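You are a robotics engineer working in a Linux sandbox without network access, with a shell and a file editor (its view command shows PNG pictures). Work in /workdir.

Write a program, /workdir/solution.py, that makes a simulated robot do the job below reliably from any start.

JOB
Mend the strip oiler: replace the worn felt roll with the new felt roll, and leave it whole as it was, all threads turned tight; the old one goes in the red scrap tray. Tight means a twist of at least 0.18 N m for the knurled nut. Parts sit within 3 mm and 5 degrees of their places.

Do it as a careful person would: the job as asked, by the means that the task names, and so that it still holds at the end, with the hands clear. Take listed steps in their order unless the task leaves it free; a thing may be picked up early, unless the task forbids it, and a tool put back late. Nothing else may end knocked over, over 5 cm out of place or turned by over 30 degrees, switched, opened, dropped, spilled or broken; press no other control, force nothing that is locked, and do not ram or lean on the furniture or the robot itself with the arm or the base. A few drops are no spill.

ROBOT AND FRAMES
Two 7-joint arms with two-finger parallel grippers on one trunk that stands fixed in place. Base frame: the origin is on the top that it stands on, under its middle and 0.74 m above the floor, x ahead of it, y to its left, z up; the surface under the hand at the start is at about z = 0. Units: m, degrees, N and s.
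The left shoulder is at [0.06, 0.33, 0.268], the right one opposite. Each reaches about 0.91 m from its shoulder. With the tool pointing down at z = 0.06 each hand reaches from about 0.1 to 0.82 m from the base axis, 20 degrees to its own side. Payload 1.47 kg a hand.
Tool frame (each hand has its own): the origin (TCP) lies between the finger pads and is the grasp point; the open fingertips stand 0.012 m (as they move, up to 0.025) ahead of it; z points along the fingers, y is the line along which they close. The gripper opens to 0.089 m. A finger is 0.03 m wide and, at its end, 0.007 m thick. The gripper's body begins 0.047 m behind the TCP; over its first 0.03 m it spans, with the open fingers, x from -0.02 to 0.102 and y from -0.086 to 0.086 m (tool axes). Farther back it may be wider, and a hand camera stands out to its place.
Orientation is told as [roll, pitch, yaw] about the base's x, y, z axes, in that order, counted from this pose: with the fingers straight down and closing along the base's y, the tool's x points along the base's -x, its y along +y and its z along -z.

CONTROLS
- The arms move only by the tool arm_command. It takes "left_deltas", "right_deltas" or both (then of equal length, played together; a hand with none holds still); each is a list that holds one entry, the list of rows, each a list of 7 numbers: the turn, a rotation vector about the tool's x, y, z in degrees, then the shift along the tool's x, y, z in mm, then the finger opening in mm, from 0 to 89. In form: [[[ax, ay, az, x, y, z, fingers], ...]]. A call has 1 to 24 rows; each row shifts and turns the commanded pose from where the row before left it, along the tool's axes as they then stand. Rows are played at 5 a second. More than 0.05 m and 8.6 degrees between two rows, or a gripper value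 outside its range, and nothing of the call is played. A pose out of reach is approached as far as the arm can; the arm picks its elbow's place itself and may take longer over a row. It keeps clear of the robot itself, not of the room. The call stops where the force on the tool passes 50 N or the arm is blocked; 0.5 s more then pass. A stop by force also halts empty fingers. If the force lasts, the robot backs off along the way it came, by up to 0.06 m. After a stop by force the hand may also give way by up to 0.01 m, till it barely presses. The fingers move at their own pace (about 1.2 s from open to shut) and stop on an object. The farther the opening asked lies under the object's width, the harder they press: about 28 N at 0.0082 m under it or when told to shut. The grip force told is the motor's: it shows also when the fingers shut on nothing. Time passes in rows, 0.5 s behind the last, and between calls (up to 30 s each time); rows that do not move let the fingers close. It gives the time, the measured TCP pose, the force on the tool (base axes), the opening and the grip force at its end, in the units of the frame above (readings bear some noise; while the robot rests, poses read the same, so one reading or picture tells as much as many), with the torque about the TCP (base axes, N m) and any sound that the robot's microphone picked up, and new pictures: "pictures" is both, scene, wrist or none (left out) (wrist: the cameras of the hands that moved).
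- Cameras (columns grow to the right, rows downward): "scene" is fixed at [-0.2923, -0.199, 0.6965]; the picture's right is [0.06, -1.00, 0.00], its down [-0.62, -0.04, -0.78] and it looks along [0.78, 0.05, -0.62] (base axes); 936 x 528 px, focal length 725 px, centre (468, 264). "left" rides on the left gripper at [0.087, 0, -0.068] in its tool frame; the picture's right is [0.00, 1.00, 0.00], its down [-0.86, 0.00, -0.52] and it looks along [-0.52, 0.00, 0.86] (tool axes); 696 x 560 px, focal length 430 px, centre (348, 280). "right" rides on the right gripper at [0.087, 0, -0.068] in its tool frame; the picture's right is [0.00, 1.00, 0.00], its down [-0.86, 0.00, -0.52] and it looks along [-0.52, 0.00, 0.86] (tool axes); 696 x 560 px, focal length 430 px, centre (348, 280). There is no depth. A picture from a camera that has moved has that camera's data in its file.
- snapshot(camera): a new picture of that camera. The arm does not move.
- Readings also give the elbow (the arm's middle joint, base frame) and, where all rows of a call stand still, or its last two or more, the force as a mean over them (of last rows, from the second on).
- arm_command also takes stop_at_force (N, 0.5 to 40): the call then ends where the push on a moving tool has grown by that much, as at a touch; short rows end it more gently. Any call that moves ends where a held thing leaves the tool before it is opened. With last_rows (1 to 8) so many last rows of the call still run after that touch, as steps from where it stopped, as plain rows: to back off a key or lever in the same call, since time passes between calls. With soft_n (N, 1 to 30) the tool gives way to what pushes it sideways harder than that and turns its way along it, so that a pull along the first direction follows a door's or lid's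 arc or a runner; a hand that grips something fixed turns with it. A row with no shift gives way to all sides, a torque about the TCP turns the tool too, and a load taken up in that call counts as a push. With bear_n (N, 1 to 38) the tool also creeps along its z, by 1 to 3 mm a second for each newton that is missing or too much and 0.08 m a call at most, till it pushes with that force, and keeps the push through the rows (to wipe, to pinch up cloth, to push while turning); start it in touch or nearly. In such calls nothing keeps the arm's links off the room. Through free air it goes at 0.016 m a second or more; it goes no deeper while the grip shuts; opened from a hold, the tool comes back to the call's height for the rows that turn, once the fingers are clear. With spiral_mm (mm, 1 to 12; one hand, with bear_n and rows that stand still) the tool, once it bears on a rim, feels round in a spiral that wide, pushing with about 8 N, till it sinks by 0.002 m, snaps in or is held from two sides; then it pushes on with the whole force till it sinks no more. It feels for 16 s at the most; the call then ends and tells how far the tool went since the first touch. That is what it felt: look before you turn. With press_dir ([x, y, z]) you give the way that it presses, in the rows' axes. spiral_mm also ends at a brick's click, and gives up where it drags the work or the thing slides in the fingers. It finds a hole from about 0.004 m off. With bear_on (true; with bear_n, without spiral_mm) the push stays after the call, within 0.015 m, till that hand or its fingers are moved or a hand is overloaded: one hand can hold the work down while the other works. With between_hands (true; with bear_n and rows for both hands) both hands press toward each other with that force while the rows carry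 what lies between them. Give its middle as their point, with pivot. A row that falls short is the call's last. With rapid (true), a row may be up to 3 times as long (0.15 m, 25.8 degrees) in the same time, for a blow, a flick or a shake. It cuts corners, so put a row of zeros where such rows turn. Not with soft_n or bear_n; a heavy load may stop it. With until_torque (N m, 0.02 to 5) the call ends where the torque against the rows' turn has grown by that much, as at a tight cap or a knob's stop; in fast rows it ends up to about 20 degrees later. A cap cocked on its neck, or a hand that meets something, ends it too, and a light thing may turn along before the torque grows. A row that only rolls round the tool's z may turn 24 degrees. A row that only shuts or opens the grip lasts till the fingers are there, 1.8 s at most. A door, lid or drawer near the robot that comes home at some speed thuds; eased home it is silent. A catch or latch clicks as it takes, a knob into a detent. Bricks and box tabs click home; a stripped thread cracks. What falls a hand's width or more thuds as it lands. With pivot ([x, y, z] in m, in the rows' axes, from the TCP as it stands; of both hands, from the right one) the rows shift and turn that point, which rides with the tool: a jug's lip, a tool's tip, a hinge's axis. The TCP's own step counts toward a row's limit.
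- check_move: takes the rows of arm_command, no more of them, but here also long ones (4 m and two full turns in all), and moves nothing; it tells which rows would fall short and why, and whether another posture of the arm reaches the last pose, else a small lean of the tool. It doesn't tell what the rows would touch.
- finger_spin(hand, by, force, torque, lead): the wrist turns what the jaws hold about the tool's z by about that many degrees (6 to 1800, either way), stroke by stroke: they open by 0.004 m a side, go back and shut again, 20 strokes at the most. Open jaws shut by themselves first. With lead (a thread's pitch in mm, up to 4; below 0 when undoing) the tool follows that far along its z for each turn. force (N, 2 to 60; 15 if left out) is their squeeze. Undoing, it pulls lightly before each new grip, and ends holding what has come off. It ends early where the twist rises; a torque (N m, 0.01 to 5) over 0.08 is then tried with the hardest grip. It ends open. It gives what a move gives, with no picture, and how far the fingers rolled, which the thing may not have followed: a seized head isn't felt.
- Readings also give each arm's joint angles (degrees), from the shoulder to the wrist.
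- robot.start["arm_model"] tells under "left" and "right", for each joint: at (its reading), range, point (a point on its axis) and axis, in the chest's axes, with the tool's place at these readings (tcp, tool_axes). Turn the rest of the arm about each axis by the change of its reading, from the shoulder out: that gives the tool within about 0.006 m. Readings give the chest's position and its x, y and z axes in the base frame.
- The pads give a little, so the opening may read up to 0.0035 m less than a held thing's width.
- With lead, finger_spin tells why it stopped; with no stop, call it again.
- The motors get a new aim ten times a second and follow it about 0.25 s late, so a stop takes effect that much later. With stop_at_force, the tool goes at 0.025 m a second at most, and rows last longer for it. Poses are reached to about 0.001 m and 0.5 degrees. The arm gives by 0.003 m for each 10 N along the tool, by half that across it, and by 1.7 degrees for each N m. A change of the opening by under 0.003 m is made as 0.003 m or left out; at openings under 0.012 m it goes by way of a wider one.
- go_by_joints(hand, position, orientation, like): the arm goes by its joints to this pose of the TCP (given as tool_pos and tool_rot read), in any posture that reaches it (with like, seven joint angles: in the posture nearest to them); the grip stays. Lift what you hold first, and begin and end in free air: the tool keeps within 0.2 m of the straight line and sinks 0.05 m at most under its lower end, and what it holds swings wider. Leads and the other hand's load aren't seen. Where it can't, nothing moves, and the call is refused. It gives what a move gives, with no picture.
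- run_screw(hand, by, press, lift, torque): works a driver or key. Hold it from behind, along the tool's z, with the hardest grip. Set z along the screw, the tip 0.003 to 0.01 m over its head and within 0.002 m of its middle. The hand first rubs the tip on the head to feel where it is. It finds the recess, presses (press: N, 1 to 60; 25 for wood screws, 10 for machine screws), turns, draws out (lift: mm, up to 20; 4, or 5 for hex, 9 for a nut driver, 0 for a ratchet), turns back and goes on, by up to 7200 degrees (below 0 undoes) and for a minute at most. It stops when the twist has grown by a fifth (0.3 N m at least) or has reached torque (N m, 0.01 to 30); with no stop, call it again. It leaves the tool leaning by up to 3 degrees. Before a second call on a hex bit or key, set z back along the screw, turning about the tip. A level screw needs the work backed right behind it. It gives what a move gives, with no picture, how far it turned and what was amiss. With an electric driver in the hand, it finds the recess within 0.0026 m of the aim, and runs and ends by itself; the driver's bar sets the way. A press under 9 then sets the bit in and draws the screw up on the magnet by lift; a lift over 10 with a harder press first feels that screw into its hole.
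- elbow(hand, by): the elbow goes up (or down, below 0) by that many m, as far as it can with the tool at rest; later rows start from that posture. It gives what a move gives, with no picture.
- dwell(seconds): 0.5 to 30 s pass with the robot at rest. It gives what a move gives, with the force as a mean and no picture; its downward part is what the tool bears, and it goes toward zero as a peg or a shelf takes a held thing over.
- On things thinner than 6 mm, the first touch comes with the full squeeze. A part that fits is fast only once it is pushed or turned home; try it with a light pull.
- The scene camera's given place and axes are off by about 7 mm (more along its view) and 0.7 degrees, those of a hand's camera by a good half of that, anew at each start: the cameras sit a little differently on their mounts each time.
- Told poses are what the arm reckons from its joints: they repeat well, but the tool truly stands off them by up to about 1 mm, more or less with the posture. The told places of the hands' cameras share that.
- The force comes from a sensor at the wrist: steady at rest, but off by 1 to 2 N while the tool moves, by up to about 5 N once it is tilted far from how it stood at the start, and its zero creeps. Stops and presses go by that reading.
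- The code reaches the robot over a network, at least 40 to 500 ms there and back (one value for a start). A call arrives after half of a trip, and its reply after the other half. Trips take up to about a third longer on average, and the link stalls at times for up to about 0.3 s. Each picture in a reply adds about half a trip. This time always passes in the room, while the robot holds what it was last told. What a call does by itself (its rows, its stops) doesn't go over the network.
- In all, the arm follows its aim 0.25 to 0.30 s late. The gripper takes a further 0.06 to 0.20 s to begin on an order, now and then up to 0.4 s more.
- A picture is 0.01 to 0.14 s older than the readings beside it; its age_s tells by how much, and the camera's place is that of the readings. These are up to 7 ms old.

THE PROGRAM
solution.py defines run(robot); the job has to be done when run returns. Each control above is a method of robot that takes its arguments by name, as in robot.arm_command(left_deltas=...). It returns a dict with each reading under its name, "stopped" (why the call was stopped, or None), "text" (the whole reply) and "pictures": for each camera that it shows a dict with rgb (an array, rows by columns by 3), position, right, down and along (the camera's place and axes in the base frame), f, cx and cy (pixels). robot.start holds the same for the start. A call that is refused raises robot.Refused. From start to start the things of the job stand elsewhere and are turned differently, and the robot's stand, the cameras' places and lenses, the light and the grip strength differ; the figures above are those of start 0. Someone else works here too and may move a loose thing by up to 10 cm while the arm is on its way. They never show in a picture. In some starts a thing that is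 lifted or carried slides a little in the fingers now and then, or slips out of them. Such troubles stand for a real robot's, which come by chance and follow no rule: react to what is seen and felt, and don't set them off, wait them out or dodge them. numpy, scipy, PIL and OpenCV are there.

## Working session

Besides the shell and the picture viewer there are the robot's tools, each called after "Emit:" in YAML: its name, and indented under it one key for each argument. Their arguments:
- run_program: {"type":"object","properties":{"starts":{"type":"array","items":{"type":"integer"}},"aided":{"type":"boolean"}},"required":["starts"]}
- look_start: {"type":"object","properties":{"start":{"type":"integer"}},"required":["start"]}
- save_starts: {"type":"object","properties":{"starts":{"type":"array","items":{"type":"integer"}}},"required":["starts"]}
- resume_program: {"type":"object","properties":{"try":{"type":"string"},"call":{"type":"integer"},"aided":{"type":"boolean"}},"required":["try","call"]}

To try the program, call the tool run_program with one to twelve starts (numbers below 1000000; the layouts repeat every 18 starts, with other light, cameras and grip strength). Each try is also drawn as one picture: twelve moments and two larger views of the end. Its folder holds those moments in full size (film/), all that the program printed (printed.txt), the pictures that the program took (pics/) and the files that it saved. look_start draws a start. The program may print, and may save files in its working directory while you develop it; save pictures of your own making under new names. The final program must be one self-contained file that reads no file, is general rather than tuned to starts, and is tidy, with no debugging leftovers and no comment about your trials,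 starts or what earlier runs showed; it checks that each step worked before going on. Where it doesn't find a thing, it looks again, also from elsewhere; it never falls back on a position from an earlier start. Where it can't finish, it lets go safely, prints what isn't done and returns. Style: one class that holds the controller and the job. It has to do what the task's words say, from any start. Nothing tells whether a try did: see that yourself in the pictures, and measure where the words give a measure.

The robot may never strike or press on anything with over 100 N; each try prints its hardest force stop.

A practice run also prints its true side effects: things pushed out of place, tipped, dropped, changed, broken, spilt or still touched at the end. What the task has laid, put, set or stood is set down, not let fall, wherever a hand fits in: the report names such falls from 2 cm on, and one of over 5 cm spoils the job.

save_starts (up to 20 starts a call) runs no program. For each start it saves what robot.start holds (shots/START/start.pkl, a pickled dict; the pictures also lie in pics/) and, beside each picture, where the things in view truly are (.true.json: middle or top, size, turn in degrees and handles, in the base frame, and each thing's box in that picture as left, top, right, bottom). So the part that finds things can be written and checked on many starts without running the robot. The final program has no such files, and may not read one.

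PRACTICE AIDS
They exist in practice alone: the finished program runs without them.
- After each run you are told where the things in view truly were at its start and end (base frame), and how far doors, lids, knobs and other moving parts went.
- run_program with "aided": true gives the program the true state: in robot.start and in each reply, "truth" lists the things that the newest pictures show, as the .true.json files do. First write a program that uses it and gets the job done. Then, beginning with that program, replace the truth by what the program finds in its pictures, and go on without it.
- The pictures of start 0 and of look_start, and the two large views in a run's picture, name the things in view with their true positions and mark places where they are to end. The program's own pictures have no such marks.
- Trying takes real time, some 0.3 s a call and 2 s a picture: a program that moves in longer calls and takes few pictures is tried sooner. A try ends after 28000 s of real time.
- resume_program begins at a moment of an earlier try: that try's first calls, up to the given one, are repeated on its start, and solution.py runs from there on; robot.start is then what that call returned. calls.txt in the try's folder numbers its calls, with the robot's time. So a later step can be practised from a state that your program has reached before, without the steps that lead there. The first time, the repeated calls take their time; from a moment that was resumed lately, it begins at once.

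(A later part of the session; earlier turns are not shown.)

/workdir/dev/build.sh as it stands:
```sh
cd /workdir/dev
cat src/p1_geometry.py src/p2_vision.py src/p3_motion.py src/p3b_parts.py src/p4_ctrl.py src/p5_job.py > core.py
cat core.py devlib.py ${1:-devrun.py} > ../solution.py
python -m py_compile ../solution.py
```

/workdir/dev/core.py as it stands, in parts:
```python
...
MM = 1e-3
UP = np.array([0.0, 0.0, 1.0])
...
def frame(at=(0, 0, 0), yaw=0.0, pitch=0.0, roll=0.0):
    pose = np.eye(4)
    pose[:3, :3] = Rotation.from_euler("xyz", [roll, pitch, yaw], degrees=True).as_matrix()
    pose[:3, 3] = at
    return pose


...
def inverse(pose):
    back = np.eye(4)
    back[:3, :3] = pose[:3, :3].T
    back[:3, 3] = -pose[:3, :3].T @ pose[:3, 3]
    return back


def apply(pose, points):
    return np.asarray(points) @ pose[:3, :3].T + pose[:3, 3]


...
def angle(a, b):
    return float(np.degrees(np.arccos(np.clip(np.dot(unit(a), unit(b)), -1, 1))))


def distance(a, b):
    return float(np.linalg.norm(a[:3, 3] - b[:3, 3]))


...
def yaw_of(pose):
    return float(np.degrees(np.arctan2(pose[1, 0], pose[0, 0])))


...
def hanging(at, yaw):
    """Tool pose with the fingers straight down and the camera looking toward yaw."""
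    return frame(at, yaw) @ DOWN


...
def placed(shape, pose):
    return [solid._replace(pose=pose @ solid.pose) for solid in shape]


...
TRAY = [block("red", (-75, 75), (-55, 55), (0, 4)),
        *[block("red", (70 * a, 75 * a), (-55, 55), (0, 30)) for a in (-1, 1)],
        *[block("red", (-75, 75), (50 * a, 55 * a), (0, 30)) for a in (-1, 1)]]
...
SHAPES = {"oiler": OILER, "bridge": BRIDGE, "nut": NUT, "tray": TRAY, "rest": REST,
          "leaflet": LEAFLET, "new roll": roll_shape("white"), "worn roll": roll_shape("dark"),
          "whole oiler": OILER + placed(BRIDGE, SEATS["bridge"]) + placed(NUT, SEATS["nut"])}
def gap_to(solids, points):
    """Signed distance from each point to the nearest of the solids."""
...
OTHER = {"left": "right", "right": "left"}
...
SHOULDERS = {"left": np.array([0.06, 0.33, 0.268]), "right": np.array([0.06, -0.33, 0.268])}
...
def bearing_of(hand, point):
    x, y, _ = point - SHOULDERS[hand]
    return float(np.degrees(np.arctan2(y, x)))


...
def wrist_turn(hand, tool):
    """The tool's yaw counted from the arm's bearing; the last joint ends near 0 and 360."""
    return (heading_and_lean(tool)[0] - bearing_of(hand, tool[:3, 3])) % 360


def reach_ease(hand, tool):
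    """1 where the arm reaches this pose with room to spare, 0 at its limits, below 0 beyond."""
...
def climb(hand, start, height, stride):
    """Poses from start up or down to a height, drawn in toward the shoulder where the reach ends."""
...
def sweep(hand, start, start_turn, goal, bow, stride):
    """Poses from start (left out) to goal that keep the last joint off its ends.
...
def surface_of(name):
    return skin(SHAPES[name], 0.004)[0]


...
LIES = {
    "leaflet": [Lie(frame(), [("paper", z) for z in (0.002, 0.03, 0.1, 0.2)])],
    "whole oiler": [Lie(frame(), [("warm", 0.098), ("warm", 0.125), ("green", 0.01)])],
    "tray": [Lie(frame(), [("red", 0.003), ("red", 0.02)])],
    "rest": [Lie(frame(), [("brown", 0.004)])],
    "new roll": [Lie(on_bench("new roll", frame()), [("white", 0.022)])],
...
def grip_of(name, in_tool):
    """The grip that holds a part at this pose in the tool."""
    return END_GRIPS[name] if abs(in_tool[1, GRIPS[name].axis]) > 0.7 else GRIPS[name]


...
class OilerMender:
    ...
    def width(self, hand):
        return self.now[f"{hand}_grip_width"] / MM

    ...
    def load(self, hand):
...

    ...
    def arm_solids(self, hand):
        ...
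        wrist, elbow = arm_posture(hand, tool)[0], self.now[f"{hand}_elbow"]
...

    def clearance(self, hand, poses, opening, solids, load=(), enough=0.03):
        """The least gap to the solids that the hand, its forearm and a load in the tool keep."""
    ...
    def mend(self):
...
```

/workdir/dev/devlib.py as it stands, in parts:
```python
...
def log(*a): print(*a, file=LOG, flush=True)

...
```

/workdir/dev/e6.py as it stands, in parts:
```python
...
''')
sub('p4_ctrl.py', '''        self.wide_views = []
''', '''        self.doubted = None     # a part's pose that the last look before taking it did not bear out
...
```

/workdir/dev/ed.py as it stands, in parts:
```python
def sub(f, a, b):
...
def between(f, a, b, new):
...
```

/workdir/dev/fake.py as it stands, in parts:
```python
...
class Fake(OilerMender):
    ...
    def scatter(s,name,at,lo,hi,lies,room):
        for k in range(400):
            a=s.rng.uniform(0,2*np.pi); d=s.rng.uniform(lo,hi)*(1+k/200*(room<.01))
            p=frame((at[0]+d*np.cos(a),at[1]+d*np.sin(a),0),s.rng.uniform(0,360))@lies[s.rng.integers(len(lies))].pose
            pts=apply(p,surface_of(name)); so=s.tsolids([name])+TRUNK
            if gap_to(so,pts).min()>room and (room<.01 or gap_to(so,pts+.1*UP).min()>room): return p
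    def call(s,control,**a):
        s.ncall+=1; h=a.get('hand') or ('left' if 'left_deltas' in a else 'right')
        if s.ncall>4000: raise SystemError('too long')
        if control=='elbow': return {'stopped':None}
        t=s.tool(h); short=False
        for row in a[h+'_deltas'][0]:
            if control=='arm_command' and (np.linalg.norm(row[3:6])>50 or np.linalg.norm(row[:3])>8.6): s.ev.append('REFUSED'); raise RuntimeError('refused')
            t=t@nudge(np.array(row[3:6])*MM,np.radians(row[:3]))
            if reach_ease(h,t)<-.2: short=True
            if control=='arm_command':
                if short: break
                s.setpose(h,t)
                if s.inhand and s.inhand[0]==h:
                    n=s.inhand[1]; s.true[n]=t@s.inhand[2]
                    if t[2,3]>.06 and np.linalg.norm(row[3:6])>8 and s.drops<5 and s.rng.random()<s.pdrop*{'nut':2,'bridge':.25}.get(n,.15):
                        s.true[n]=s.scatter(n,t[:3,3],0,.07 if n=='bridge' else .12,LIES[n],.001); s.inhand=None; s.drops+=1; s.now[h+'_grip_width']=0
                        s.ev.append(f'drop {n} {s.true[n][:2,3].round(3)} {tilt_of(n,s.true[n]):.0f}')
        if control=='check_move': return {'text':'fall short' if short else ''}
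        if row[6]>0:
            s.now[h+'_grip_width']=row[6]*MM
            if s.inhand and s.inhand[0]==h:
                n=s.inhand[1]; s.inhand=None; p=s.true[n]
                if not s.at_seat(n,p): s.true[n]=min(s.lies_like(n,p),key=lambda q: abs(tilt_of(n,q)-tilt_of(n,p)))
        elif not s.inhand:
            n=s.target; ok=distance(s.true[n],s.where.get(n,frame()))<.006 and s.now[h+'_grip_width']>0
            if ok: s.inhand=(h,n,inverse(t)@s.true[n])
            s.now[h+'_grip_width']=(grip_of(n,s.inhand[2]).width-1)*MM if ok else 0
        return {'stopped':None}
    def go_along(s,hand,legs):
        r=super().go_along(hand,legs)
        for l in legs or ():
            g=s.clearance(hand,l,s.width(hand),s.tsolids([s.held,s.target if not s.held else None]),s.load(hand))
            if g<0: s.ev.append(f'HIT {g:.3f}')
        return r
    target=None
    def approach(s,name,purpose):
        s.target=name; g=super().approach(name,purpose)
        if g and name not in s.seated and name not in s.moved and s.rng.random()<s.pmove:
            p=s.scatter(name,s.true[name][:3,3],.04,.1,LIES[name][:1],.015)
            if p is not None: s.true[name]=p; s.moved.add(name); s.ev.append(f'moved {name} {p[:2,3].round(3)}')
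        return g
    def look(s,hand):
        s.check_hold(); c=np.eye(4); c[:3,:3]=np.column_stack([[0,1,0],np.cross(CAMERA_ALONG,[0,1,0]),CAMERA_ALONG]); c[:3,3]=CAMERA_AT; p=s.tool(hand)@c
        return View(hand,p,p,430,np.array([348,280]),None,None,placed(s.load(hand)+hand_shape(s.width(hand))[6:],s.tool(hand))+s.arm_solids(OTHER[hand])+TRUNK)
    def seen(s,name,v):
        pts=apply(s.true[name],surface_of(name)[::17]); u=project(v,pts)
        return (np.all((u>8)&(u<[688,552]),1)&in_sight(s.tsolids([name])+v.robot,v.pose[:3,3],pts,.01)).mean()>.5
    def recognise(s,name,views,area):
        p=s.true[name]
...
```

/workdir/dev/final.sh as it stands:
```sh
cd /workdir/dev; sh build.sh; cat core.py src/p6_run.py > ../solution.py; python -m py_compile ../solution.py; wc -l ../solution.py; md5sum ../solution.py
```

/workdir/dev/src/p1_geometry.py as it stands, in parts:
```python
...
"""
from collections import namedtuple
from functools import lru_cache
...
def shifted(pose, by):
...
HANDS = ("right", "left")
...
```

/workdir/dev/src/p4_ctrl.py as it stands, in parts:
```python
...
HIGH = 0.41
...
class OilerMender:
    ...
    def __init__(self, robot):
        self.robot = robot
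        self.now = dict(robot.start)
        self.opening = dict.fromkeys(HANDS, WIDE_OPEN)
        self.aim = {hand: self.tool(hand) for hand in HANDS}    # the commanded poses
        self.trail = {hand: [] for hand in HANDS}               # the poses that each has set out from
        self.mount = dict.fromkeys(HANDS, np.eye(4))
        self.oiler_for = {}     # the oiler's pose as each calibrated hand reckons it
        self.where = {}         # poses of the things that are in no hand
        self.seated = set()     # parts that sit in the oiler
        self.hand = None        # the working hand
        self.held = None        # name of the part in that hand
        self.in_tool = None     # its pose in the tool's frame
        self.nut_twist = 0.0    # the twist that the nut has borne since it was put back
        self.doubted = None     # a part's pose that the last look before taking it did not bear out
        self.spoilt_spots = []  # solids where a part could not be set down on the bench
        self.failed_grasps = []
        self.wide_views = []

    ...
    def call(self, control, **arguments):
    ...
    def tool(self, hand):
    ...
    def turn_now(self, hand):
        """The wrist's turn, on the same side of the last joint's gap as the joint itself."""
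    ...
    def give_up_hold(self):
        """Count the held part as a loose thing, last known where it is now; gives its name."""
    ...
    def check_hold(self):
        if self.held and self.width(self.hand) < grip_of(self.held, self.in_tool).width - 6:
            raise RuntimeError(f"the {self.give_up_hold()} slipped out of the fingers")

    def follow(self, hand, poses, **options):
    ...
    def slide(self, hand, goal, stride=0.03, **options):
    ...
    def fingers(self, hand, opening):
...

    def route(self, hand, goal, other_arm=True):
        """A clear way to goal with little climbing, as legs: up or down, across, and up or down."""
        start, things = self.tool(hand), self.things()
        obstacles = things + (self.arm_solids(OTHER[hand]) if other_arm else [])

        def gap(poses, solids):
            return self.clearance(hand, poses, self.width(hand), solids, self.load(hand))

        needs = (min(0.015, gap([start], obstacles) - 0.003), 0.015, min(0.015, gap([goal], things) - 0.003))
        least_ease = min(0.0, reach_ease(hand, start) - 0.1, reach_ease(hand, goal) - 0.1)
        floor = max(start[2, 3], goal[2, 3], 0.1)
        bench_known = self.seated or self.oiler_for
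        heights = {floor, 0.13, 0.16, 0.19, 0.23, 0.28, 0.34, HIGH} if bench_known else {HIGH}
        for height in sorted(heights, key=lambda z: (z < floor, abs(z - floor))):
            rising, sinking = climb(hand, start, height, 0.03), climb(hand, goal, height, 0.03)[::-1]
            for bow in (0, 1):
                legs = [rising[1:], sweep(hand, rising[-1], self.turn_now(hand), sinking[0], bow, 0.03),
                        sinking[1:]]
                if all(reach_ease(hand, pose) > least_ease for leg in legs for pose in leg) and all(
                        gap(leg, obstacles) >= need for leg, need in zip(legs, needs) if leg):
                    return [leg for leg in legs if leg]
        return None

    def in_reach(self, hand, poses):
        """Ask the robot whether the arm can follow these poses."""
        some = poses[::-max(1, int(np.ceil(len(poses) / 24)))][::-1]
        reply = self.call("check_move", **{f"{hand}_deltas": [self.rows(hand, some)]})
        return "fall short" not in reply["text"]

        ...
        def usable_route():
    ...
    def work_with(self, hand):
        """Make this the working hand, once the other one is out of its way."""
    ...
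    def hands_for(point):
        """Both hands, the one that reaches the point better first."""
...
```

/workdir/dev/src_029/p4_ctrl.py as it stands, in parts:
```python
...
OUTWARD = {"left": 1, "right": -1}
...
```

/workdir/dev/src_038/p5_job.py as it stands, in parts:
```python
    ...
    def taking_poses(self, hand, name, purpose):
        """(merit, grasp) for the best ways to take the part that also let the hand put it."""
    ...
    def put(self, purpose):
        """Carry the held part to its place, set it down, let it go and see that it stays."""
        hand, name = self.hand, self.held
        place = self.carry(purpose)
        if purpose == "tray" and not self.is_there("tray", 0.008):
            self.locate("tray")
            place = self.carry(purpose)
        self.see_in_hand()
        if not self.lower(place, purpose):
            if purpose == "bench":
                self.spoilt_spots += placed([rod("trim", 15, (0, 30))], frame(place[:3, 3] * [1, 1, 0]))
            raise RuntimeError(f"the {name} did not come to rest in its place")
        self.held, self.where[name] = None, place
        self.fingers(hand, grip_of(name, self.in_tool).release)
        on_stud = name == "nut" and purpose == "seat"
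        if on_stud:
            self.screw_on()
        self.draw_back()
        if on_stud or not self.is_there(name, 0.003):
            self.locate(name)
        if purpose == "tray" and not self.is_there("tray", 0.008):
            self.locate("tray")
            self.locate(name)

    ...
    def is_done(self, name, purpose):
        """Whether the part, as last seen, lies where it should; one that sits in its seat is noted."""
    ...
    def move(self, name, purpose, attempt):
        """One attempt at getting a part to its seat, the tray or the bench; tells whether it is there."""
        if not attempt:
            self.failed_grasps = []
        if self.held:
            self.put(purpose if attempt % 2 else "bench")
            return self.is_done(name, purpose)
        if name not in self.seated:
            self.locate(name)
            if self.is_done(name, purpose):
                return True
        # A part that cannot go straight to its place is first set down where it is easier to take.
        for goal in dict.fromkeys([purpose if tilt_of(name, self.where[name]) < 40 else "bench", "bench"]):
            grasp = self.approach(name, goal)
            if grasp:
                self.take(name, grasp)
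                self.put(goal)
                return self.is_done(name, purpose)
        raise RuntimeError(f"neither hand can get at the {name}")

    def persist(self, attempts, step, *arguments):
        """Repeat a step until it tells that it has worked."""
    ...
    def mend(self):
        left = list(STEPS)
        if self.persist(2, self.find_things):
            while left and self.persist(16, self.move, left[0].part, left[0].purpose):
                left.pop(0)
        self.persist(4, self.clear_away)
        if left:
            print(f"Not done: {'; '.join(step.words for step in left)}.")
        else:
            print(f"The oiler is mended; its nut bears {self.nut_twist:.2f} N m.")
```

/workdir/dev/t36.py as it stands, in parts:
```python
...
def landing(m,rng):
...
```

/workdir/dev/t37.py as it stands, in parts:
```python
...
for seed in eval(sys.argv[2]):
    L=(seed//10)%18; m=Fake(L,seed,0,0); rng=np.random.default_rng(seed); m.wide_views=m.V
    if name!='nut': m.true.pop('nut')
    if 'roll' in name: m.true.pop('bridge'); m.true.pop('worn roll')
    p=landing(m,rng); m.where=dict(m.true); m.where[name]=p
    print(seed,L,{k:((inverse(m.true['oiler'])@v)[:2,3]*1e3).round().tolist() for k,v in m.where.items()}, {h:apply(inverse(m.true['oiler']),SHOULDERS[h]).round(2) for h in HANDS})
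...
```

```bash
cd /workdir/dev; python3 - <<'E'
from ed import *
sub('p4_ctrl.py','''    def route(self, hand, goal, other_arm=True):
        """A clear way to goal with little climbing, as legs: up or down, across, and up or down."""
        start, things = self.tool(hand), self.things()
''','''    def route(self, hand, goal, other_arm=True, start=None):
        """A clear way to goal with little climbing, as legs: up or down, across, and up or down."""
        turn = self.turn_now(hand) if start is None else wrist_turn(hand, start)
        start, things = self.tool(hand) if start is None else start, self.things()
''')
sub('p4_ctrl.py','''                legs = [rising[1:], sweep(hand, rising[-1], self.turn_now(hand), sinking[0], bow, 0.03),
                        sinking[1:]]
''','''                legs = [rising[1:], sweep(hand, rising[-1], turn, sinking[0], bow, 0.03), sinking[1:]]
''')
sub('p4_ctrl.py','''    def in_reach(self''','''    def detour(self, hand, goal, depth):
        """A route to goal by way of one of the last poses that the hand has set out from."""
        for via in self.trail[hand][::-1][:depth]:
            onward = self.route(hand, goal, start=via)
            back = onward and self.route(hand, via)
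            if back:
                return back + onward
        return None

    def in_reach(self''')
E
sed -n '/def travel/,/def work_with/p' src/p4_ctrl.py
```

```text
    def travel(self, hand, goal, onward=()):
        """Go to goal if a clear way leads there and the arm can go on from it; tells whether it did."""
        def usable_route():
            legs = self.route(hand, goal)
            return legs if legs and self.in_reach(hand, [*sum(legs, []), *onward]) else None

        legs = usable_route()
        if not legs and self.route(hand, goal, other_arm=False) and self.stand_aside(OTHER[hand], far=True):
            legs = usable_route()
        if legs:
            self.trail[hand].append(self.tool(hand))
        return self.go_along(hand, legs)

    def go_along(self, hand, legs):
        """Follow a route, if there is one, and keep the elbow up on the way; tells whether there was."""
        for leg in legs or ():
            stretch = 12 if all(angle(pose[:3, 2], -UP) < 12 for pose in leg) else 5
            for first in range(0, len(leg), stretch):
                self.follow(hand, leg[first:first + stretch])
                if self.now[f"{hand}_elbow"][2] < arm_posture(hand, self.tool(hand))[1][2] - 0.025:
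                    self.use("elbow", hand, by=0.3)
                    self.check_hold()
        return bool(legs)

    def stand_aside(self, hand, far=False):
        """Raise an idle hand and draw it back to its own side; tells whether it moved."""
        bearing = OUTWARD[hand] * (75 if far else 25)
        at = SHOULDERS[hand] * [1, 1, 0] + apply(frame(yaw=bearing), [0.4 if far else 0.36, 0, HIGH])
        now = self.tool(hand)[:3, 3]
        far_already = now[2] > HIGH - 0.02 and OUTWARD[hand] * bearing_of(hand, now) > 70
        if far_already or np.linalg.norm(now - at) < 0.02:
            return False
        while True:
            legs = self.route(hand, hanging(at, bearing + float(np.clip(self.turn_now(hand), 60, 300))))
            if legs or far or not self.trail[hand]:
                return self.go_along(hand, legs)
            self.go_along(hand, self.route(hand, self.trail[hand].pop()))   # back the way it came

    def work_with(self, hand):
```

```bash
cd /workdir/dev; python3 - <<'E'
from ed import *
between('p4_ctrl.py','    def detour(','    def in_reach(','')
sub('p4_ctrl.py','''            legs = usable_route()
        if legs:
''','''            legs = usable_route()
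        if not legs and self.route(hand, goal, start=self.idle_pose(hand)) and self.stand_aside(hand):
            legs = usable_route()
        if legs:
''')
between('p4_ctrl.py','    def stand_aside(','    def work_with(','''    def idle_pose(self, hand, far=False):
        bearing = OUTWARD[hand] * (75 if far else 25)
        at = SHOULDERS[hand] * [1, 1, 0] + apply(frame(yaw=bearing), [0.4 if far else 0.36, 0, HIGH])
        return hanging(at, bearing + float(np.clip(self.turn_now(hand), 60, 300)))

    def stand_aside(self, hand, far=False):
        """Raise a hand and draw it back to its own side; tells whether it moved."""
        now = self.tool(hand)
        far_already = now[2, 3] > HIGH - 0.02 and OUTWARD[hand] * bearing_of(hand, now[:3, 3]) > 70
        if far_already or distance(now, self.idle_pose(hand, far)) < 0.02:
            return False
        legs = self.route(hand, self.idle_pose(hand, far))
        while not legs and not far and self.trail[hand]:
            self.go_along(hand, self.route(hand, self.trail[hand].pop()))   # back the way it came
            legs = self.route(hand, self.idle_pose(hand))
        return self.go_along(hand, legs)

''')
s=open('fake.py').read()
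s=s.replace("    target=None\n","""    target=None
    def stand_aside(s,hand,far=False):
        n=len(s.trail[hand]); by=sys._getframe(1).f_code.co_name; r=super().stand_aside(hand,far)
        if r and by=='travel' and not far: s.ev.append('detour:'+sys._getframe(2).f_code.co_name)
        if n!=len(s.trail[hand]): s.ev.append(f'BACK{n-len(s.trail[hand])}')
        return r
""")
s=s.replace("""            if gap_to(so,pts).min()>room and (room<.01 or gap_to(so,pts+.1*UP).min()>room): return p
""","""            q=apply(inverse(s.true['leaflet']),p[:3,3])
            if abs(q[0])<.215 and abs(q[1])<.1: continue
            if gap_to(so,pts).min()>room and (room<.01 or gap_to(so,pts+.1*UP).min()>room): return p
""").replace(".07 if n=='bridge' else .12",".09 if n=='bridge' else s.rng.choice([.1,.3])")
open('fake.py','w').write(s)
E
sh build.sh; python3 fake.py 0 0 "range(9)" > f1.txt 2>&1 & python3 fake.py 0 0 "range(9,18)" > f2.txt 2>&1; wait; cat f1.txt f2.txt
```

```text
0 0 ok 176 13s [] 
1 1 ok 177 28s [] 
2 2 ok 172 14s [] 
3 3 ok 171 30s [] 
4 4 ok 185 14s [] 
5 5 ok 181 13s [] 
6 6 ok 186 14s [] 
7 7 ok 183 16s [] 
8 8 ok 175 13s [] 
9 9 ok 176 18s [] 
10 10 ok 172 13s [] 
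11 11 ok 177 13s [] 
12 12 ok 190 18s [] 
13 13 ok 182 14s [] 
14 14 ok 182 14s ['detour:look_around'] 
15 15 ok 170 27s [] 
16 16 ok 185 14s [] 
17 17 ok 177 18s [] 
```

```bash
cd /workdir/dev; sh final.sh; cp -r src src_041; cp ../solution.py final_041.py; cp core.py core_041.py; awk 'length>110' ../solution.py | wc -l; (CORE=core_041.py nohup nice python3 fake.py 0.15 0.04 "range(500,608)" > f1.txt 2>&1 &)
```

```text
1679 ../solution.py
27cc5d705817aa834219bdd4388156a1  ../solution.py
0
```

Emit:
run_program:
  starts: [118,126,127,128,129,130,131,132,140]

```text
start 118: the program ran to its end; ended at 704 s after 247 calls; force stops 0; side effects: none; picture: runs/041_start118/film.png
truly, at the start (base frame, m): new felt roll middle [0.579, 0.092, 0.018], turned -86.0 degrees; oiler bridge middle [0.517, -0.008, 0.114], turned -175.0 degrees; knurled nut middle [0.467, -0.013, 0.108], turned -175.0 degrees; worn felt roll middle [0.517, -0.008, 0.069], turned -175.0 degrees; scrap top [0.234, 0.019, 0.004], turned -176.0 degrees; red scrap tray middle [0.234, 0.019, 0.015], turned -176.0 degrees; leaflet middle [0.616, -0.163, 0.133], turned -166.0 degrees
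truly, at the end (base frame, m): new felt roll middle [0.517, -0.008, 0.069], turned -175.0 degrees; oiler bridge middle [0.517, -0.008, 0.114], turned -175.0 degrees; knurled nut middle [0.467, -0.013, 0.108], turned -6.0 degrees; worn felt roll middle [0.234, 0.02, 0.022], turned 4.0 degrees; scrap top [0.234, 0.019, 0.004], turned -176.0 degrees
The oiler is mended; its nut bears 0.26 N m.

start 126: the program ran to its end; ended at 886 s after 290 calls; force stops 0; side effects: none; picture: runs/041_start126/film.png
truly, at the start (base frame, m): new felt roll middle [0.257, 0.056, 0.018], turned -131.0 degrees; oiler bridge middle [0.284, -0.087, 0.114], turned -45.0 degrees; knurled nut middle [0.32, -0.122, 0.108], turned -45.0 degrees; worn felt roll middle [0.284, -0.087, 0.069], turned -45.0 degrees; scrap top [0.513, -0.261, 0.004], turned -50.0 degrees; leaflet middle [0.454, 0.081, 0.133], turned -45.0 degrees; red scrap tray middle [0.513, -0.261, 0.015], turned -50.0 degrees; roll rest middle [0.115, 0.055, 0.017], turned -45.0 degrees
truly, at the end (base frame, m): new felt roll middle [0.283, -0.087, 0.069], turned -45.0 degrees; oiler bridge middle [0.285, -0.087, 0.114], turned -45.0 degrees; knurled nut middle [0.32, -0.122, 0.108], turned -102.0 degrees; worn felt roll middle [0.513, -0.262, 0.022], turned -51.0 degrees; scrap top [0.513, -0.261, 0.004], turned -50.0 degrees
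Trouble: the new roll seems to have moved.
The oiler is mended; its nut bears 0.31 N m.

start 127: the program ran to its end; ended at 828 s after 321 calls; force stops 0; side effects: none; picture: runs/041_start127/film.png
truly, at the start (base frame, m): new felt roll middle [0.498, 0.097, 0.018], turned 38.0 degrees; oiler bridge middle [0.43, 0.137, 0.114], turned -148.0 degrees; knurled nut middle [0.388, 0.11, 0.108], turned -148.0 degrees; worn felt roll middle [0.43, 0.137, 0.069], turned -148.0 degrees; scrap top [0.213, 0.125, 0.004], turned -177.0 degrees; leaflet middle [0.517, -0.065, 0.133], turned -151.0 degrees; roll rest middle [0.606, 0.27, 0.017], turned -148.0 degrees; red scrap tray middle [0.213, 0.125, 0.015], turned -177.0 degrees
truly, at the end (base frame, m): new felt roll middle [0.431, 0.137, 0.069], turned 32.0 degrees; oiler bridge middle [0.43, 0.137, 0.114], turned -148.0 degrees; knurled nut middle [0.388, 0.11, 0.108], turned -19.0 degrees; worn felt roll middle [0.213, 0.124, 0.022], turned 93.0 degrees; scrap top [0.214, 0.124, 0.004], turned -177.0 degrees
Trouble: the bridge slipped out of the fingers.
The oiler is mended; its nut bears 0.30 N m.

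start 128: the program ran to its end; ended at 748 s after 279 calls; force stops 0; side effects: none; picture: runs/041_start128/film.png
truly, at the start (base frame, m): new felt roll middle [0.494, 0.131, 0.018], turned -116.0 degrees; oiler bridge middle [0.52, 0.051, 0.114], turned -168.0 degrees; knurled nut middle [0.471, 0.041, 0.108], turned -168.0 degrees; worn felt roll middle [0.52, 0.051, 0.069], turned -168.0 degrees; scrap top [0.297, 0.009, 0.004], turned -173.0 degrees; red scrap tray middle [0.297, 0.009, 0.015], turned -173.0 degrees; leaflet middle [0.621, -0.143, 0.133], turned -168.0 degrees
truly, at the end (base frame, m): new felt roll middle [0.521, 0.051, 0.069], turned -168.0 degrees; oiler bridge middle [0.521, 0.051, 0.114], turned -168.0 degrees; knurled nut middle [0.471, 0.041, 0.108], turned 1.0 degrees; worn felt roll middle [0.297, 0.008, 0.022], turned 7.0 degrees; scrap top [0.297, 0.009, 0.004], turned -173.0 degrees
Trouble: the bridge slipped out of the fingers.
The oiler is mended; its nut bears 0.27 N m.

start 129: the program ran to its end; ended at 973 s after 331 calls; force stops 0; side effects: so worn was dropped, not set down; picture: runs/041_start129/film.png
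truly, at the start (base frame, m): new felt roll middle [0.499, -0.205, 0.018], turned -16.0 degrees; oiler bridge middle [0.508, -0.083, 0.114], turned 176.0 degrees; knurled nut middle [0.458, -0.08, 0.108], turned 176.0 degrees; worn felt roll middle [0.508, -0.083, 0.069], turned 176.0 degrees; scrap top [0.41, 0.032, 0.004], turned -145.0 degrees; leaflet middle [0.603, -0.333, 0.133], turned 176.0 degrees; red scrap tray middle [0.41, 0.032, 0.015], turned -145.0 degrees
truly, at the end (base frame, m): new felt roll middle [0.508, -0.083, 0.069], turned -4.0 degrees; oiler bridge middle [0.508, -0.084, 0.114], turned 176.0 degrees; knurled nut middle [0.458, -0.08, 0.108], turned 66.0 degrees; worn felt roll middle [0.392, 0.059, 0.022], turned -147.0 degrees; scrap top [0.41, 0.032, 0.004], turned -145.0 degrees; leaflet middle [0.603, -0.333, 0.133], turned 176.0 degrees
Trouble: the nut slipped out of the fingers.
Trouble: the worn roll slipped out of the fingers.
The oiler is mended; its nut bears 0.27 N m.

start 130: the program ran to its end; ended at 960 s after 361 calls; force stops 0; side effects: none; picture: runs/041_start130/film.png
truly, at the start (base frame, m): new felt roll middle [0.27, -0.017, 0.018], turned 102.0 degrees; oiler bridge middle [0.28, -0.171, 0.114], turned -51.0 degrees; knurled nut middle [0.312, -0.21, 0.108], turned -51.0 degrees; worn felt roll middle [0.28, -0.171, 0.069], turned -51.0 degrees; leaflet middle [0.465, -0.021, 0.133], turned -51.0 degrees; red scrap tray middle [0.296, -0.376, 0.015], turned -48.0 degrees; roll rest middle [0.126, -0.013, 0.017], turned -51.0 degrees
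truly, at the end (base frame, m): new felt roll middle [0.28, -0.171, 0.069], turned 129.0 degrees; oiler bridge middle [0.281, -0.171, 0.114], turned -51.0 degrees; knurled nut middle [0.312, -0.21, 0.108], turned -49.0 degrees; worn felt roll middle [0.297, -0.376, 0.022], turned -48.0 degrees; scrap top [0.296, -0.376, 0.004], turned -48.0 degrees; red scrap tray middle [0.296, -0.376, 0.015], turned -48.0 degrees
Trouble: the bridge slipped out of the fingers.
Trouble: the bridge slipped out of the fingers.
Trouble: the bridge slipped out of the fingers.
The oiler is mended; its nut bears 0.29 N m.

start 131: the program ran to its end; ended at 828 s after 263 calls; force stops 0; side effects: none; picture: runs/041_start131/film.png
truly, at the start (base frame, m): new felt roll middle [0.235, 0.011, 0.018], turned -98.0 degrees; oiler bridge middle [0.351, -0.175, 0.114], turned -41.0 degrees; knurled nut middle [0.389, -0.207, 0.108], turned -41.0 degrees; worn felt roll middle [0.351, -0.175, 0.069], turned -41.0 degrees; scrap top [0.392, -0.408, 0.004], turned -53.0 degrees; leaflet middle [0.491, 0.011, 0.133], turned -42.0 degrees; red scrap tray middle [0.392, -0.408, 0.015], turned -53.0 degrees; roll rest middle [0.171, -0.047, 0.017], turned -41.0 degrees
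truly, at the end (base frame, m): new felt roll middle [0.351, -0.174, 0.069], turned -41.0 degrees; oiler bridge middle [0.351, -0.175, 0.114], turned -41.0 degrees; knurled nut middle [0.389, -0.207, 0.108], turned -76.0 degrees; worn felt roll middle [0.389, -0.409, 0.022], turned -113.0 degrees; scrap top [0.392, -0.408, 0.004], turned -53.0 degrees; red scrap tray middle [0.392, -0.408, 0.015], turned -53.0 degrees
The oiler is mended; its nut bears 0.33 N m.

start 132: the program ran to its end; ended at 1574 s after 665 calls; force stops 0; side effects: none; picture: runs/041_start132/film.png
truly, at the start (base frame, m): new felt roll middle [0.247, -0.269, 0.018], turned -24.0 degrees; oiler bridge middle [0.31, -0.092, 0.114], turned -47.0 degrees; knurled nut middle [0.344, -0.128, 0.108], turned -47.0 degrees; worn felt roll middle [0.31, -0.092, 0.069], turned -47.0 degrees; scrap top [0.413, -0.298, 0.004], turned -73.0 degrees; leaflet middle [0.486, 0.036, 0.133], turned -47.0 degrees; red scrap tray middle [0.413, -0.298, 0.015], turned -73.0 degrees; roll rest middle [0.144, 0.055, 0.017], turned -47.0 degrees
truly, at the end (base frame, m): new felt roll middle [0.31, -0.092, 0.069], turned -47.0 degrees; oiler bridge middle [0.309, -0.091, 0.114], turned -47.0 degrees; knurled nut middle [0.344, -0.128, 0.108], turned 146.0 degrees; worn felt roll middle [0.412, -0.297, 0.022], turned 107.0 degrees; scrap top [0.414, -0.298, 0.004], turned -73.0 degrees; red scrap tray middle [0.414, -0.298, 0.015], turned -73.0 degrees
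Trouble: the bridge slipped out of the fingers.
Trouble: the new roll slipped out of the fingers.
Trouble: the new roll slipped out of the fingers.
Trouble: the nut slipped out of the fingers.
Trouble: the nut slipped out of the fingers.
Trouble: the nut slipped out of the fingers.
Trouble: the nut slipped out of the fingers.
Trouble: the nut slipped out of the fingers.
The oiler is mended; its nut bears 0.28 N m.

start 140: the program ran to its end; ended at 744 s after 269 calls; force stops 0; side effects: none; picture: runs/041_start140/film.png
truly, at the start (base frame, m): new felt roll middle [0.194, -0.146, 0.018], turned 122.0 degrees; oiler bridge middle [0.34, -0.092, 0.114], turned -58.0 degrees; knurled nut middle [0.367, -0.134, 0.108], turned -58.0 degrees; worn felt roll middle [0.34, -0.092, 0.069], turned -58.0 degrees; scrap top [0.416, -0.286, 0.004], turned -61.0 degrees; leaflet middle [0.527, -0.05, 0.133], turned -53.0 degrees; red scrap tray middle [0.416, -0.286, 0.015], turned -61.0 degrees; roll rest middle [0.205, 0.083, 0.017], turned -58.0 degrees
truly, at the end (base frame, m): new felt roll middle [0.34, -0.091, 0.069], turned 122.0 degrees; oiler bridge middle [0.34, -0.092, 0.114], turned -58.0 degrees; knurled nut middle [0.367, -0.134, 0.108], turned -59.0 degrees; worn felt roll middle [0.415, -0.285, 0.022], turned 119.0 degrees; scrap top [0.416, -0.286, 0.004], turned -61.0 degrees; red scrap tray middle [0.416, -0.286, 0.015], turned -61.0 degrees
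The oiler is mended; its nut bears 0.29 N m.
```

```bash
cd /workdir/dev; md5sum ../solution.py final_041.py; ps aux | grep fake.py | head -3; wc -l f1.txt; grep -E "FAIL|HIT|REFUSED|BACK|\{" f1.txt | cut -c1-380
```

```text
27cc5d705817aa834219bdd4388156a1  ../solution.py
27cc5d705817aa834219bdd4388156a1  final_041.py
agent    10950  0.0  0.0   4320  2648 ?        S    12:42   0:00 grep fake.py
32 f1.txt
513 9 ok 670 386s ['drop nut [0.286 0.109] 180', 'drop bridge [0.363 0.249] 99', 'drop nut [0.253 0.173] 90', 'drop nut [0.238 0.205] 180', 'HIT -0.009', 'detour:look_around', 'moved nut [0.266 0.249]', 'drop nut [0.264 0.132] 180'] 
518 14 ok 482 243s ['drop worn roll [ 0.25  -0.085] 0', 'detour:look_around', 'drop nut [0.244 0.195] 90', 'HIT -0.019', 'drop nut [0.184 0.187] 90', 'HIT -0.001', 'detour:look_around', 'detour:look_around', 'detour:approach', 'drop nut [ 0.071 -0.018] 0', 'detour:look_around', 'detour:approach', 'drop nut [ 0.166 -0.039] 90', 'detour:look_around'] 
519 15 FAIL 204 401s ['drop nut [0.405 0.094] 180'] {'neither hand can get at the nut.': 15}
```

View /workdir/runs/041_start129/film.png

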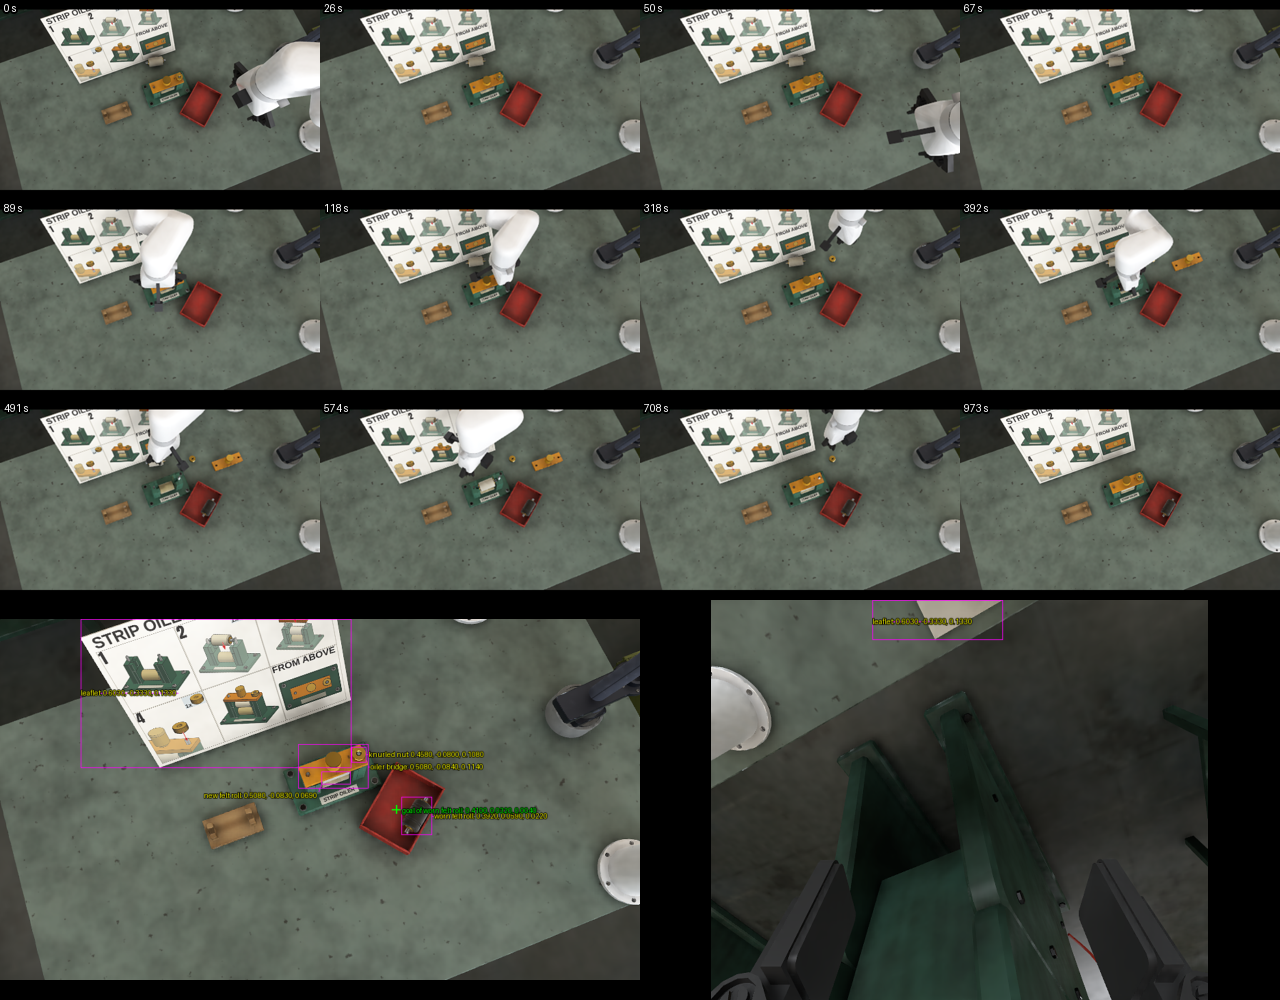

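```bash
cd /workdir/dev; python3 - <<'E'
from ed import *
sub('p4_ctrl.py','''        self.nut_twist = 0.0    #''','''        self.fallen = False     # whether the last part to leave that hand slipped out of it
        self.nut_twist = 0.0    #''')
sub('p4_ctrl.py''','''.width - 6:
            raise RuntimeError(f"the {self.give_up_hold()} slipped''','''.width - 6:
            self.fallen = True
            raise RuntimeError(f"the {self.give_up_hold()} slipped''')
sub('p5_job.py','''        self.held, self.where[name] = None, place
''','''        self.held, self.where[name], self.fallen = None, place, False
''')
sub('p5_job.py','''            self.failed_grasps = []
''','''            self.failed_grasps, self.fallen = [], False
''')
sub('p5_job.py','''            if self.is_done(name, purpose):
                return True
''','''        # A part that has merely fallen into its final place is taken up again and set down properly.
        if self.is_done(name, purpose) and (purpose == "bench" or not self.fallen):
            return True
''')
sub('p5_job.py','''        raise RuntimeError(f"neither hand can get at the {name}")
''','''        if not self.is_done(name, purpose):
            raise RuntimeError(f"neither hand can get at the {name}")
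        print(f"The {name} fell into its place, where neither hand can take it up to set it down.")
        return True
''')
sub('p5_job.py','self.persist(16,','self.persist(24,')
E
sh build.sh; cat > t40.py <<'E'
# worn roll fallen anywhere in the tray
__name__='x'; exec(open('fake.py').read()); name='worn roll'; bad=0
for seed in range(int(sys.argv[1])):
    L=seed%18; m=Fake(L,seed,0,0); rng=np.random.default_rng(seed); m.wide_views=m.V
    m.true.pop('nut'); m.true.pop('bridge'); tray=placed(TRAY,m.true['tray']); free=lambda p: gap_to(tray[1:],apply(p,surface_of(name))).min()>0
    while True:
        p=m.true['tray']@frame((*rng.uniform(-.06,.06,2),.022),rng.choice([0,90,rng.uniform(0,180)]))
        if free(p) and np.all(np.abs((inverse(m.true['tray'])@p)[:2,3])<(.055,.035)): break
    w=rng.choice([-1,1])
    while free(p@frame((0,w*MM,0))): p=p@frame((0,w*MM,0))
    m.where=dict(m.true); m.where[name]=p
    for h in m.hands_for(p[:3,3]):
        F=m.taking_poses(h,name,'tray')
        if F: break
    q=inverse(m.true['tray'])@p; bad+=not F
    print(L,(q[:2,3]*1e3).round(),round(yaw_of(q)),F[0][1].width if F else 'NONE',end=' | ',flush=True)
print('\nbad',bad)
E
timeout 560 python3 t40.py 36
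```

```text
0 [ 16. -32.] 0 63 | 1 [-5. 20.] 149 36 | 2 [12. 31.] 0 63 | 3 [29. 19.] 139 36 | 4 [13. 31.] 0 63 | 5 [51. -8.] 90 63 | 6 [ 1. 23.] 159 63 | 7 [-27. -31.] 0 63 | 8 [52. -6.] 90 63 | 9 [11. 32.] 0 63 | 10 [-36.  -8.] 136 36 | 11 [52.  6.] 90 63 | 12 [-49.  -2.] 84 63 | 13 [52.  6.] 90 63 | 14 [28. 18.] 137 36 | 15 [-19.  32.] 0 63 | 16 [-13.  31.] 0 63 | 17 [-52.   2.] 90 63 | 0 [ 17. -22.] 22 63 | 1 [-23. -32.] 0 63 | 2 [-26.  31.] 0 63 | 3 [ 19. -31.] 0 63 | 4 [38.  8.] 106 36 | 5 [-24.  32.] 0 63 | 6 [-20.  32.] 0 63 | 7 [-44.   4.] 107 36 | 8 [  3. -10.] 114 36 | 9 [-25.  32.] 0 63 | 10 [18. 31.] 0 63 | 11 [-51.  -1.] 90 63 | 12 [-3. 32.] 0 63 | 13 [15. 32.] 0 63 | 14 [  5. -32.] 0 63 | 15 [ -7. -32.] 0 63 | 16 [-23. -31.] 0 63 | 17 [-19.  32.] 0 63 | 
bad 0
```

```bash
cd /workdir/dev; cat > fk2.py <<'E'
__name__='x'; exec(open('fake.py').read())
class G(Fake):
    def go_along(s,hand,legs):
        n=len(s.ev); t0=s.tool(hand); r=super().go_along(hand,legs)
        if any('HIT' in e for e in s.ev[n:]):
            import traceback
            print(s.ev, hand, [f.name for f in traceback.extract_stack()[2:-1]], t0[:3,3].round(3), legs[-1][-1][:3,3].round(3), 'other', s.tool(OTHER[hand])[:3,3].round(3))
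            for l in legs:
                print('  robot',[round(s.clearance(hand,[p],s.width(hand),[],s.load(hand))*1e3) for p in l], {k:round(s.clearance(hand,l,s.width(hand),placed(SHAPES[k],v),s.load(hand))*1e3) for k,v in s.true.items()})
            raise SystemExit
        return r
seed=int(sys.argv[3]); m=G(seed%18,seed,float(sys.argv[1]),float(sys.argv[2])); m.mend()
E
CORE=core_041.py timeout 570 python3 fk2.py .15 .04 518 & CORE=core_041.py timeout 570 python3 fk2.py .15 .04 513; wait
```

```text
Trouble: the worn roll slipped out of the fingers.
Trouble: the nut slipped out of the fingers.
['drop worn roll [ 0.25  -0.085] 0', 'detour:look_around', 'drop nut [0.244 0.195] 90', 'HIT -0.019'] right ['persist', 'move', 'approach', 'approach', 'travel'] [0.129 0.096 0.346] [0.237 0.221 0.078] other [0.164 0.716 0.41 ]
  robot [28, 28, 28] {'tray': 28, 'rest': 28, 'leaflet': 28, 'new roll': 28, 'worn roll': 28, 'nut': 28, 'bridge': 28, 'oiler': 28}
  robot [30, 30, 30, 30, 30, 30, 30, 30, 30, 30, 30, 30, 30, 30, 30, 30, 30, 30, 30, 30, 30, 30, 30, 30, 30, 30, 30, 30, 30, 30, 30, 30, 30, 30, 30, 30, 30, 30, 30, 30] {'tray': 30, 'rest': 30, 'leaflet': 30, 'new roll': 30, 'worn roll': 30, 'nut': 30, 'bridge': 30, 'oiler': 30}
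  robot [30, 30, 19, 3, -2, -6, -13, -13, -13, -14, -17, -19] {'tray': -19, 'rest': -19, 'leaflet': -19, 'new roll': -19, 'worn roll': -19, 'nut': -19, 'bridge': -19, 'oiler': -19}
Trouble: the nut slipped out of the fingers.
Trouble: the bridge slipped out of the fingers.
Trouble: the nut slipped out of the fingers.
Trouble: the nut slipped out of the fingers.
['drop nut [0.286 0.109] 180', 'drop bridge [0.363 0.249] 99', 'drop nut [0.253 0.173] 90', 'drop nut [0.238 0.205] 180', 'HIT -0.009'] right ['persist', 'move', 'locate', 'close_views', 'look_around', 'travel', 'stand_aside', 'stand_aside'] [0.254 0.272 0.209] [ 0.386 -0.482  0.41 ] other [0.164 0.716 0.41 ]
  robot [-9, -9, -9, -5, 9, 16, 30] {'tray': -9, 'rest': -9, 'leaflet': -9, 'new roll': -9, 'worn roll': -9, 'nut': -9, 'bridge': -9, 'oiler': -9}
  robot [30, 30, 30, 30, 30, 30, 30, 30, 30, 30, 30, 30, 30, 30, 30, 30, 30, 30, 30, 30, 30, 30, 30, 30, 30, 30, 30, 30, 30, 30, 30, 30, 30] {'tray': 30, 'rest': 30, 'leaflet': 30, 'new roll': 30, 'worn roll': 30, 'nut': 30, 'bridge': 30, 'oiler': 30}
```

```bash
cd /workdir/dev; python3 - <<'E'
from ed import *
sub('p4_ctrl.py','''        needs = (min(0.015, gap([start], obstacles) - 0.003), 0.015, min(0.015, gap([goal], things) - 0.003))
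''','''        ends = np.minimum([gap([start], obstacles), max(gap([goal], things), 0)], 0.018) - 0.003
        needs = (ends[0], 0.015, ends[1])
''')
sub('p4_ctrl.py','''            return False
        legs = self.route(hand, self.idle_pose(hand, far))
''','''            return False
        if far and np.hypot(*(self.tool(OTHER[hand])[:3, 3] - SHOULDERS[hand])[:2]) < 0.27:
            self.stand_aside(OTHER[hand])       # the shoulder's housing is about to swing round
        legs = self.route(hand, self.idle_pose(hand, far))
''')
s=open('t37.py').read().replace("L=(seed//10)%18;","L=15;").replace("p=landing(m,rng);","p=frame((.405,.094,0))@LIES['nut'][1].pose;")
open('t41.py','w').write(s)
E
sh build.sh; python3 t41.py nut "[0]";  wc -l f1.txt; grep -E "FAIL|HIT|REFUSED|BACK|\{" f1.txt | cut -c1-380 | tail -n +4
```

```text
0 15 {'tray': [167.0, -122.0], 'rest': [-219.0, -21.0], 'leaflet': [3.0, 207.0], 'new roll': [-75.0, 79.0], 'worn roll': [0.0, 0.0], 'nut': [109.0, -42.0], 'bridge': [0.0, 0.0], 'oiler': [0.0, 0.0]} {'right': array([0.54, 0.29, 0.27]), 'left': array([ 0.39, -0.35,  0.27])}
 hand fits 1 0.00018000939050807907
  right Counter({'shut': 1})
  left Counter({'shut': 1})
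38 f1.txt
535 13 ok 513 232s ['drop nut [ 0.478 -0.22 ] 180', 'drop nut [ 0.493 -0.181] 0', 'moved nut [ 0.417 -0.16 ]', 'drop nut [ 0.402 -0.146] 90', 'drop nut [ 0.427 -0.236] 90', 'detour:approach', 'drop nut [0.345 0.184] 0', 'BACK27', 'detour:carry'] {'the left hand finds no way to put the nut down.': 1}
```

```bash
cd /workdir/dev; cat > fk3.py <<'E'
__name__='x'; exec(open('fake.py').read())
class G(Fake):
    def stand_aside(s,hand,far=False):
        if not far and s.held and not s.route(hand,s.idle_pose(hand)):
            t=s.tool(hand); print(s.ev,hand,t[:3,3].round(3),wrist_turn(hand,t),angle(t[:3,2],-UP),'other',s.tool(OTHER[hand])[:3,3].round(3))
            l=climb(hand,t,HIGH,.03); l2=sweep(hand,l[-1],s.turn_now(hand),s.idle_pose(hand),0,.03)
            for so in (s.things(),s.arm_solids(OTHER[hand])): print([round(s.clearance(hand,[p],s.width(hand),so,s.load(hand))*1e3) for p in l+l2])
            print([round(reach_ease(hand,p),2) for p in l+l2]); raise SystemExit
        return super().stand_aside(hand,far)
seed=int(sys.argv[3]); m=G(seed%18,seed,float(sys.argv[1]),float(sys.argv[2])); m.mend()
E
CORE=core_041.py timeout 570 python3 fk3.py .15 .04 535 | tail -4
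```

```text
['drop nut [ 0.478 -0.22 ] 180', 'drop nut [ 0.493 -0.181] 0', 'moved nut [ 0.417 -0.16 ]', 'drop nut [ 0.402 -0.146] 90', 'drop nut [ 0.427 -0.236] 90', 'drop nut [0.345 0.184] 0'] left [0.348 0.197 0.076] 281.73675295107483 31.999999999999943 other [ 0.386 -0.482  0.41 ]
[16, 4, 6, 3, -5, -2, 2, 13, 25, 30, 30, 30, 30, 30, 30, 30, 30, 30, 30, 30, 30, 30, 30, 30]
[30, 30, 30, 30, 30, 30, 30, 30, 30, 30, 30, 30, 30, 30, 30, 30, 30, 30, 30, 30, 30, 30, 30, 30]
[1.0, 1.0, 1.0, 1.0, 1.0, 1.0, 1.0, 1.0, 1.0, 1.0, 1.0, 1.0, 1.0, 1.0, 1.0, 1.0, 1.0, 1.0, 1.0, 1.0, 1.0, 1.0, 1.0, 1.0]
```

```bash
cd /workdir/dev; python3 - <<'E'
from ed import *
sub('p4_ctrl.py','''{hand: [] for hand in HANDS}               # the poses that each has set out from''','''{hand: deque(maxlen=4) for hand in HANDS}  # the last poses that each set out from''')
sub('p1_geometry.py','import namedtuple','import deque, namedtuple')
E
cat > e13.py <<'E'

class Dropper(Dev):
    def move(s, name, purpose, attempt):
        if attempt == 0: s.due = purpose != 'bench'
        return super().move(name, purpose, attempt)
    def lower(s, place, purpose):
        if s.due and purpose != 'bench':
            s.due = False; hand = s.hand
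            if purpose == 'tray': s.slide(hand, shifted(s.tool(hand), s.where['tray'][:3, :3] @ [0.005, 0.024, 0.03]))
            log('!! STAGED DROP', s.held)
            s.fingers(hand, grip_of(s.held, s.in_tool).width + 8); s.call('dwell', seconds=0.6); s.fingers(hand, 0)
            s.check_hold()
        return super().lower(place, purpose)
def run(robot):
    Dropper(robot).mend()
E
sh build.sh e13.py
```

```text
(no output)
```

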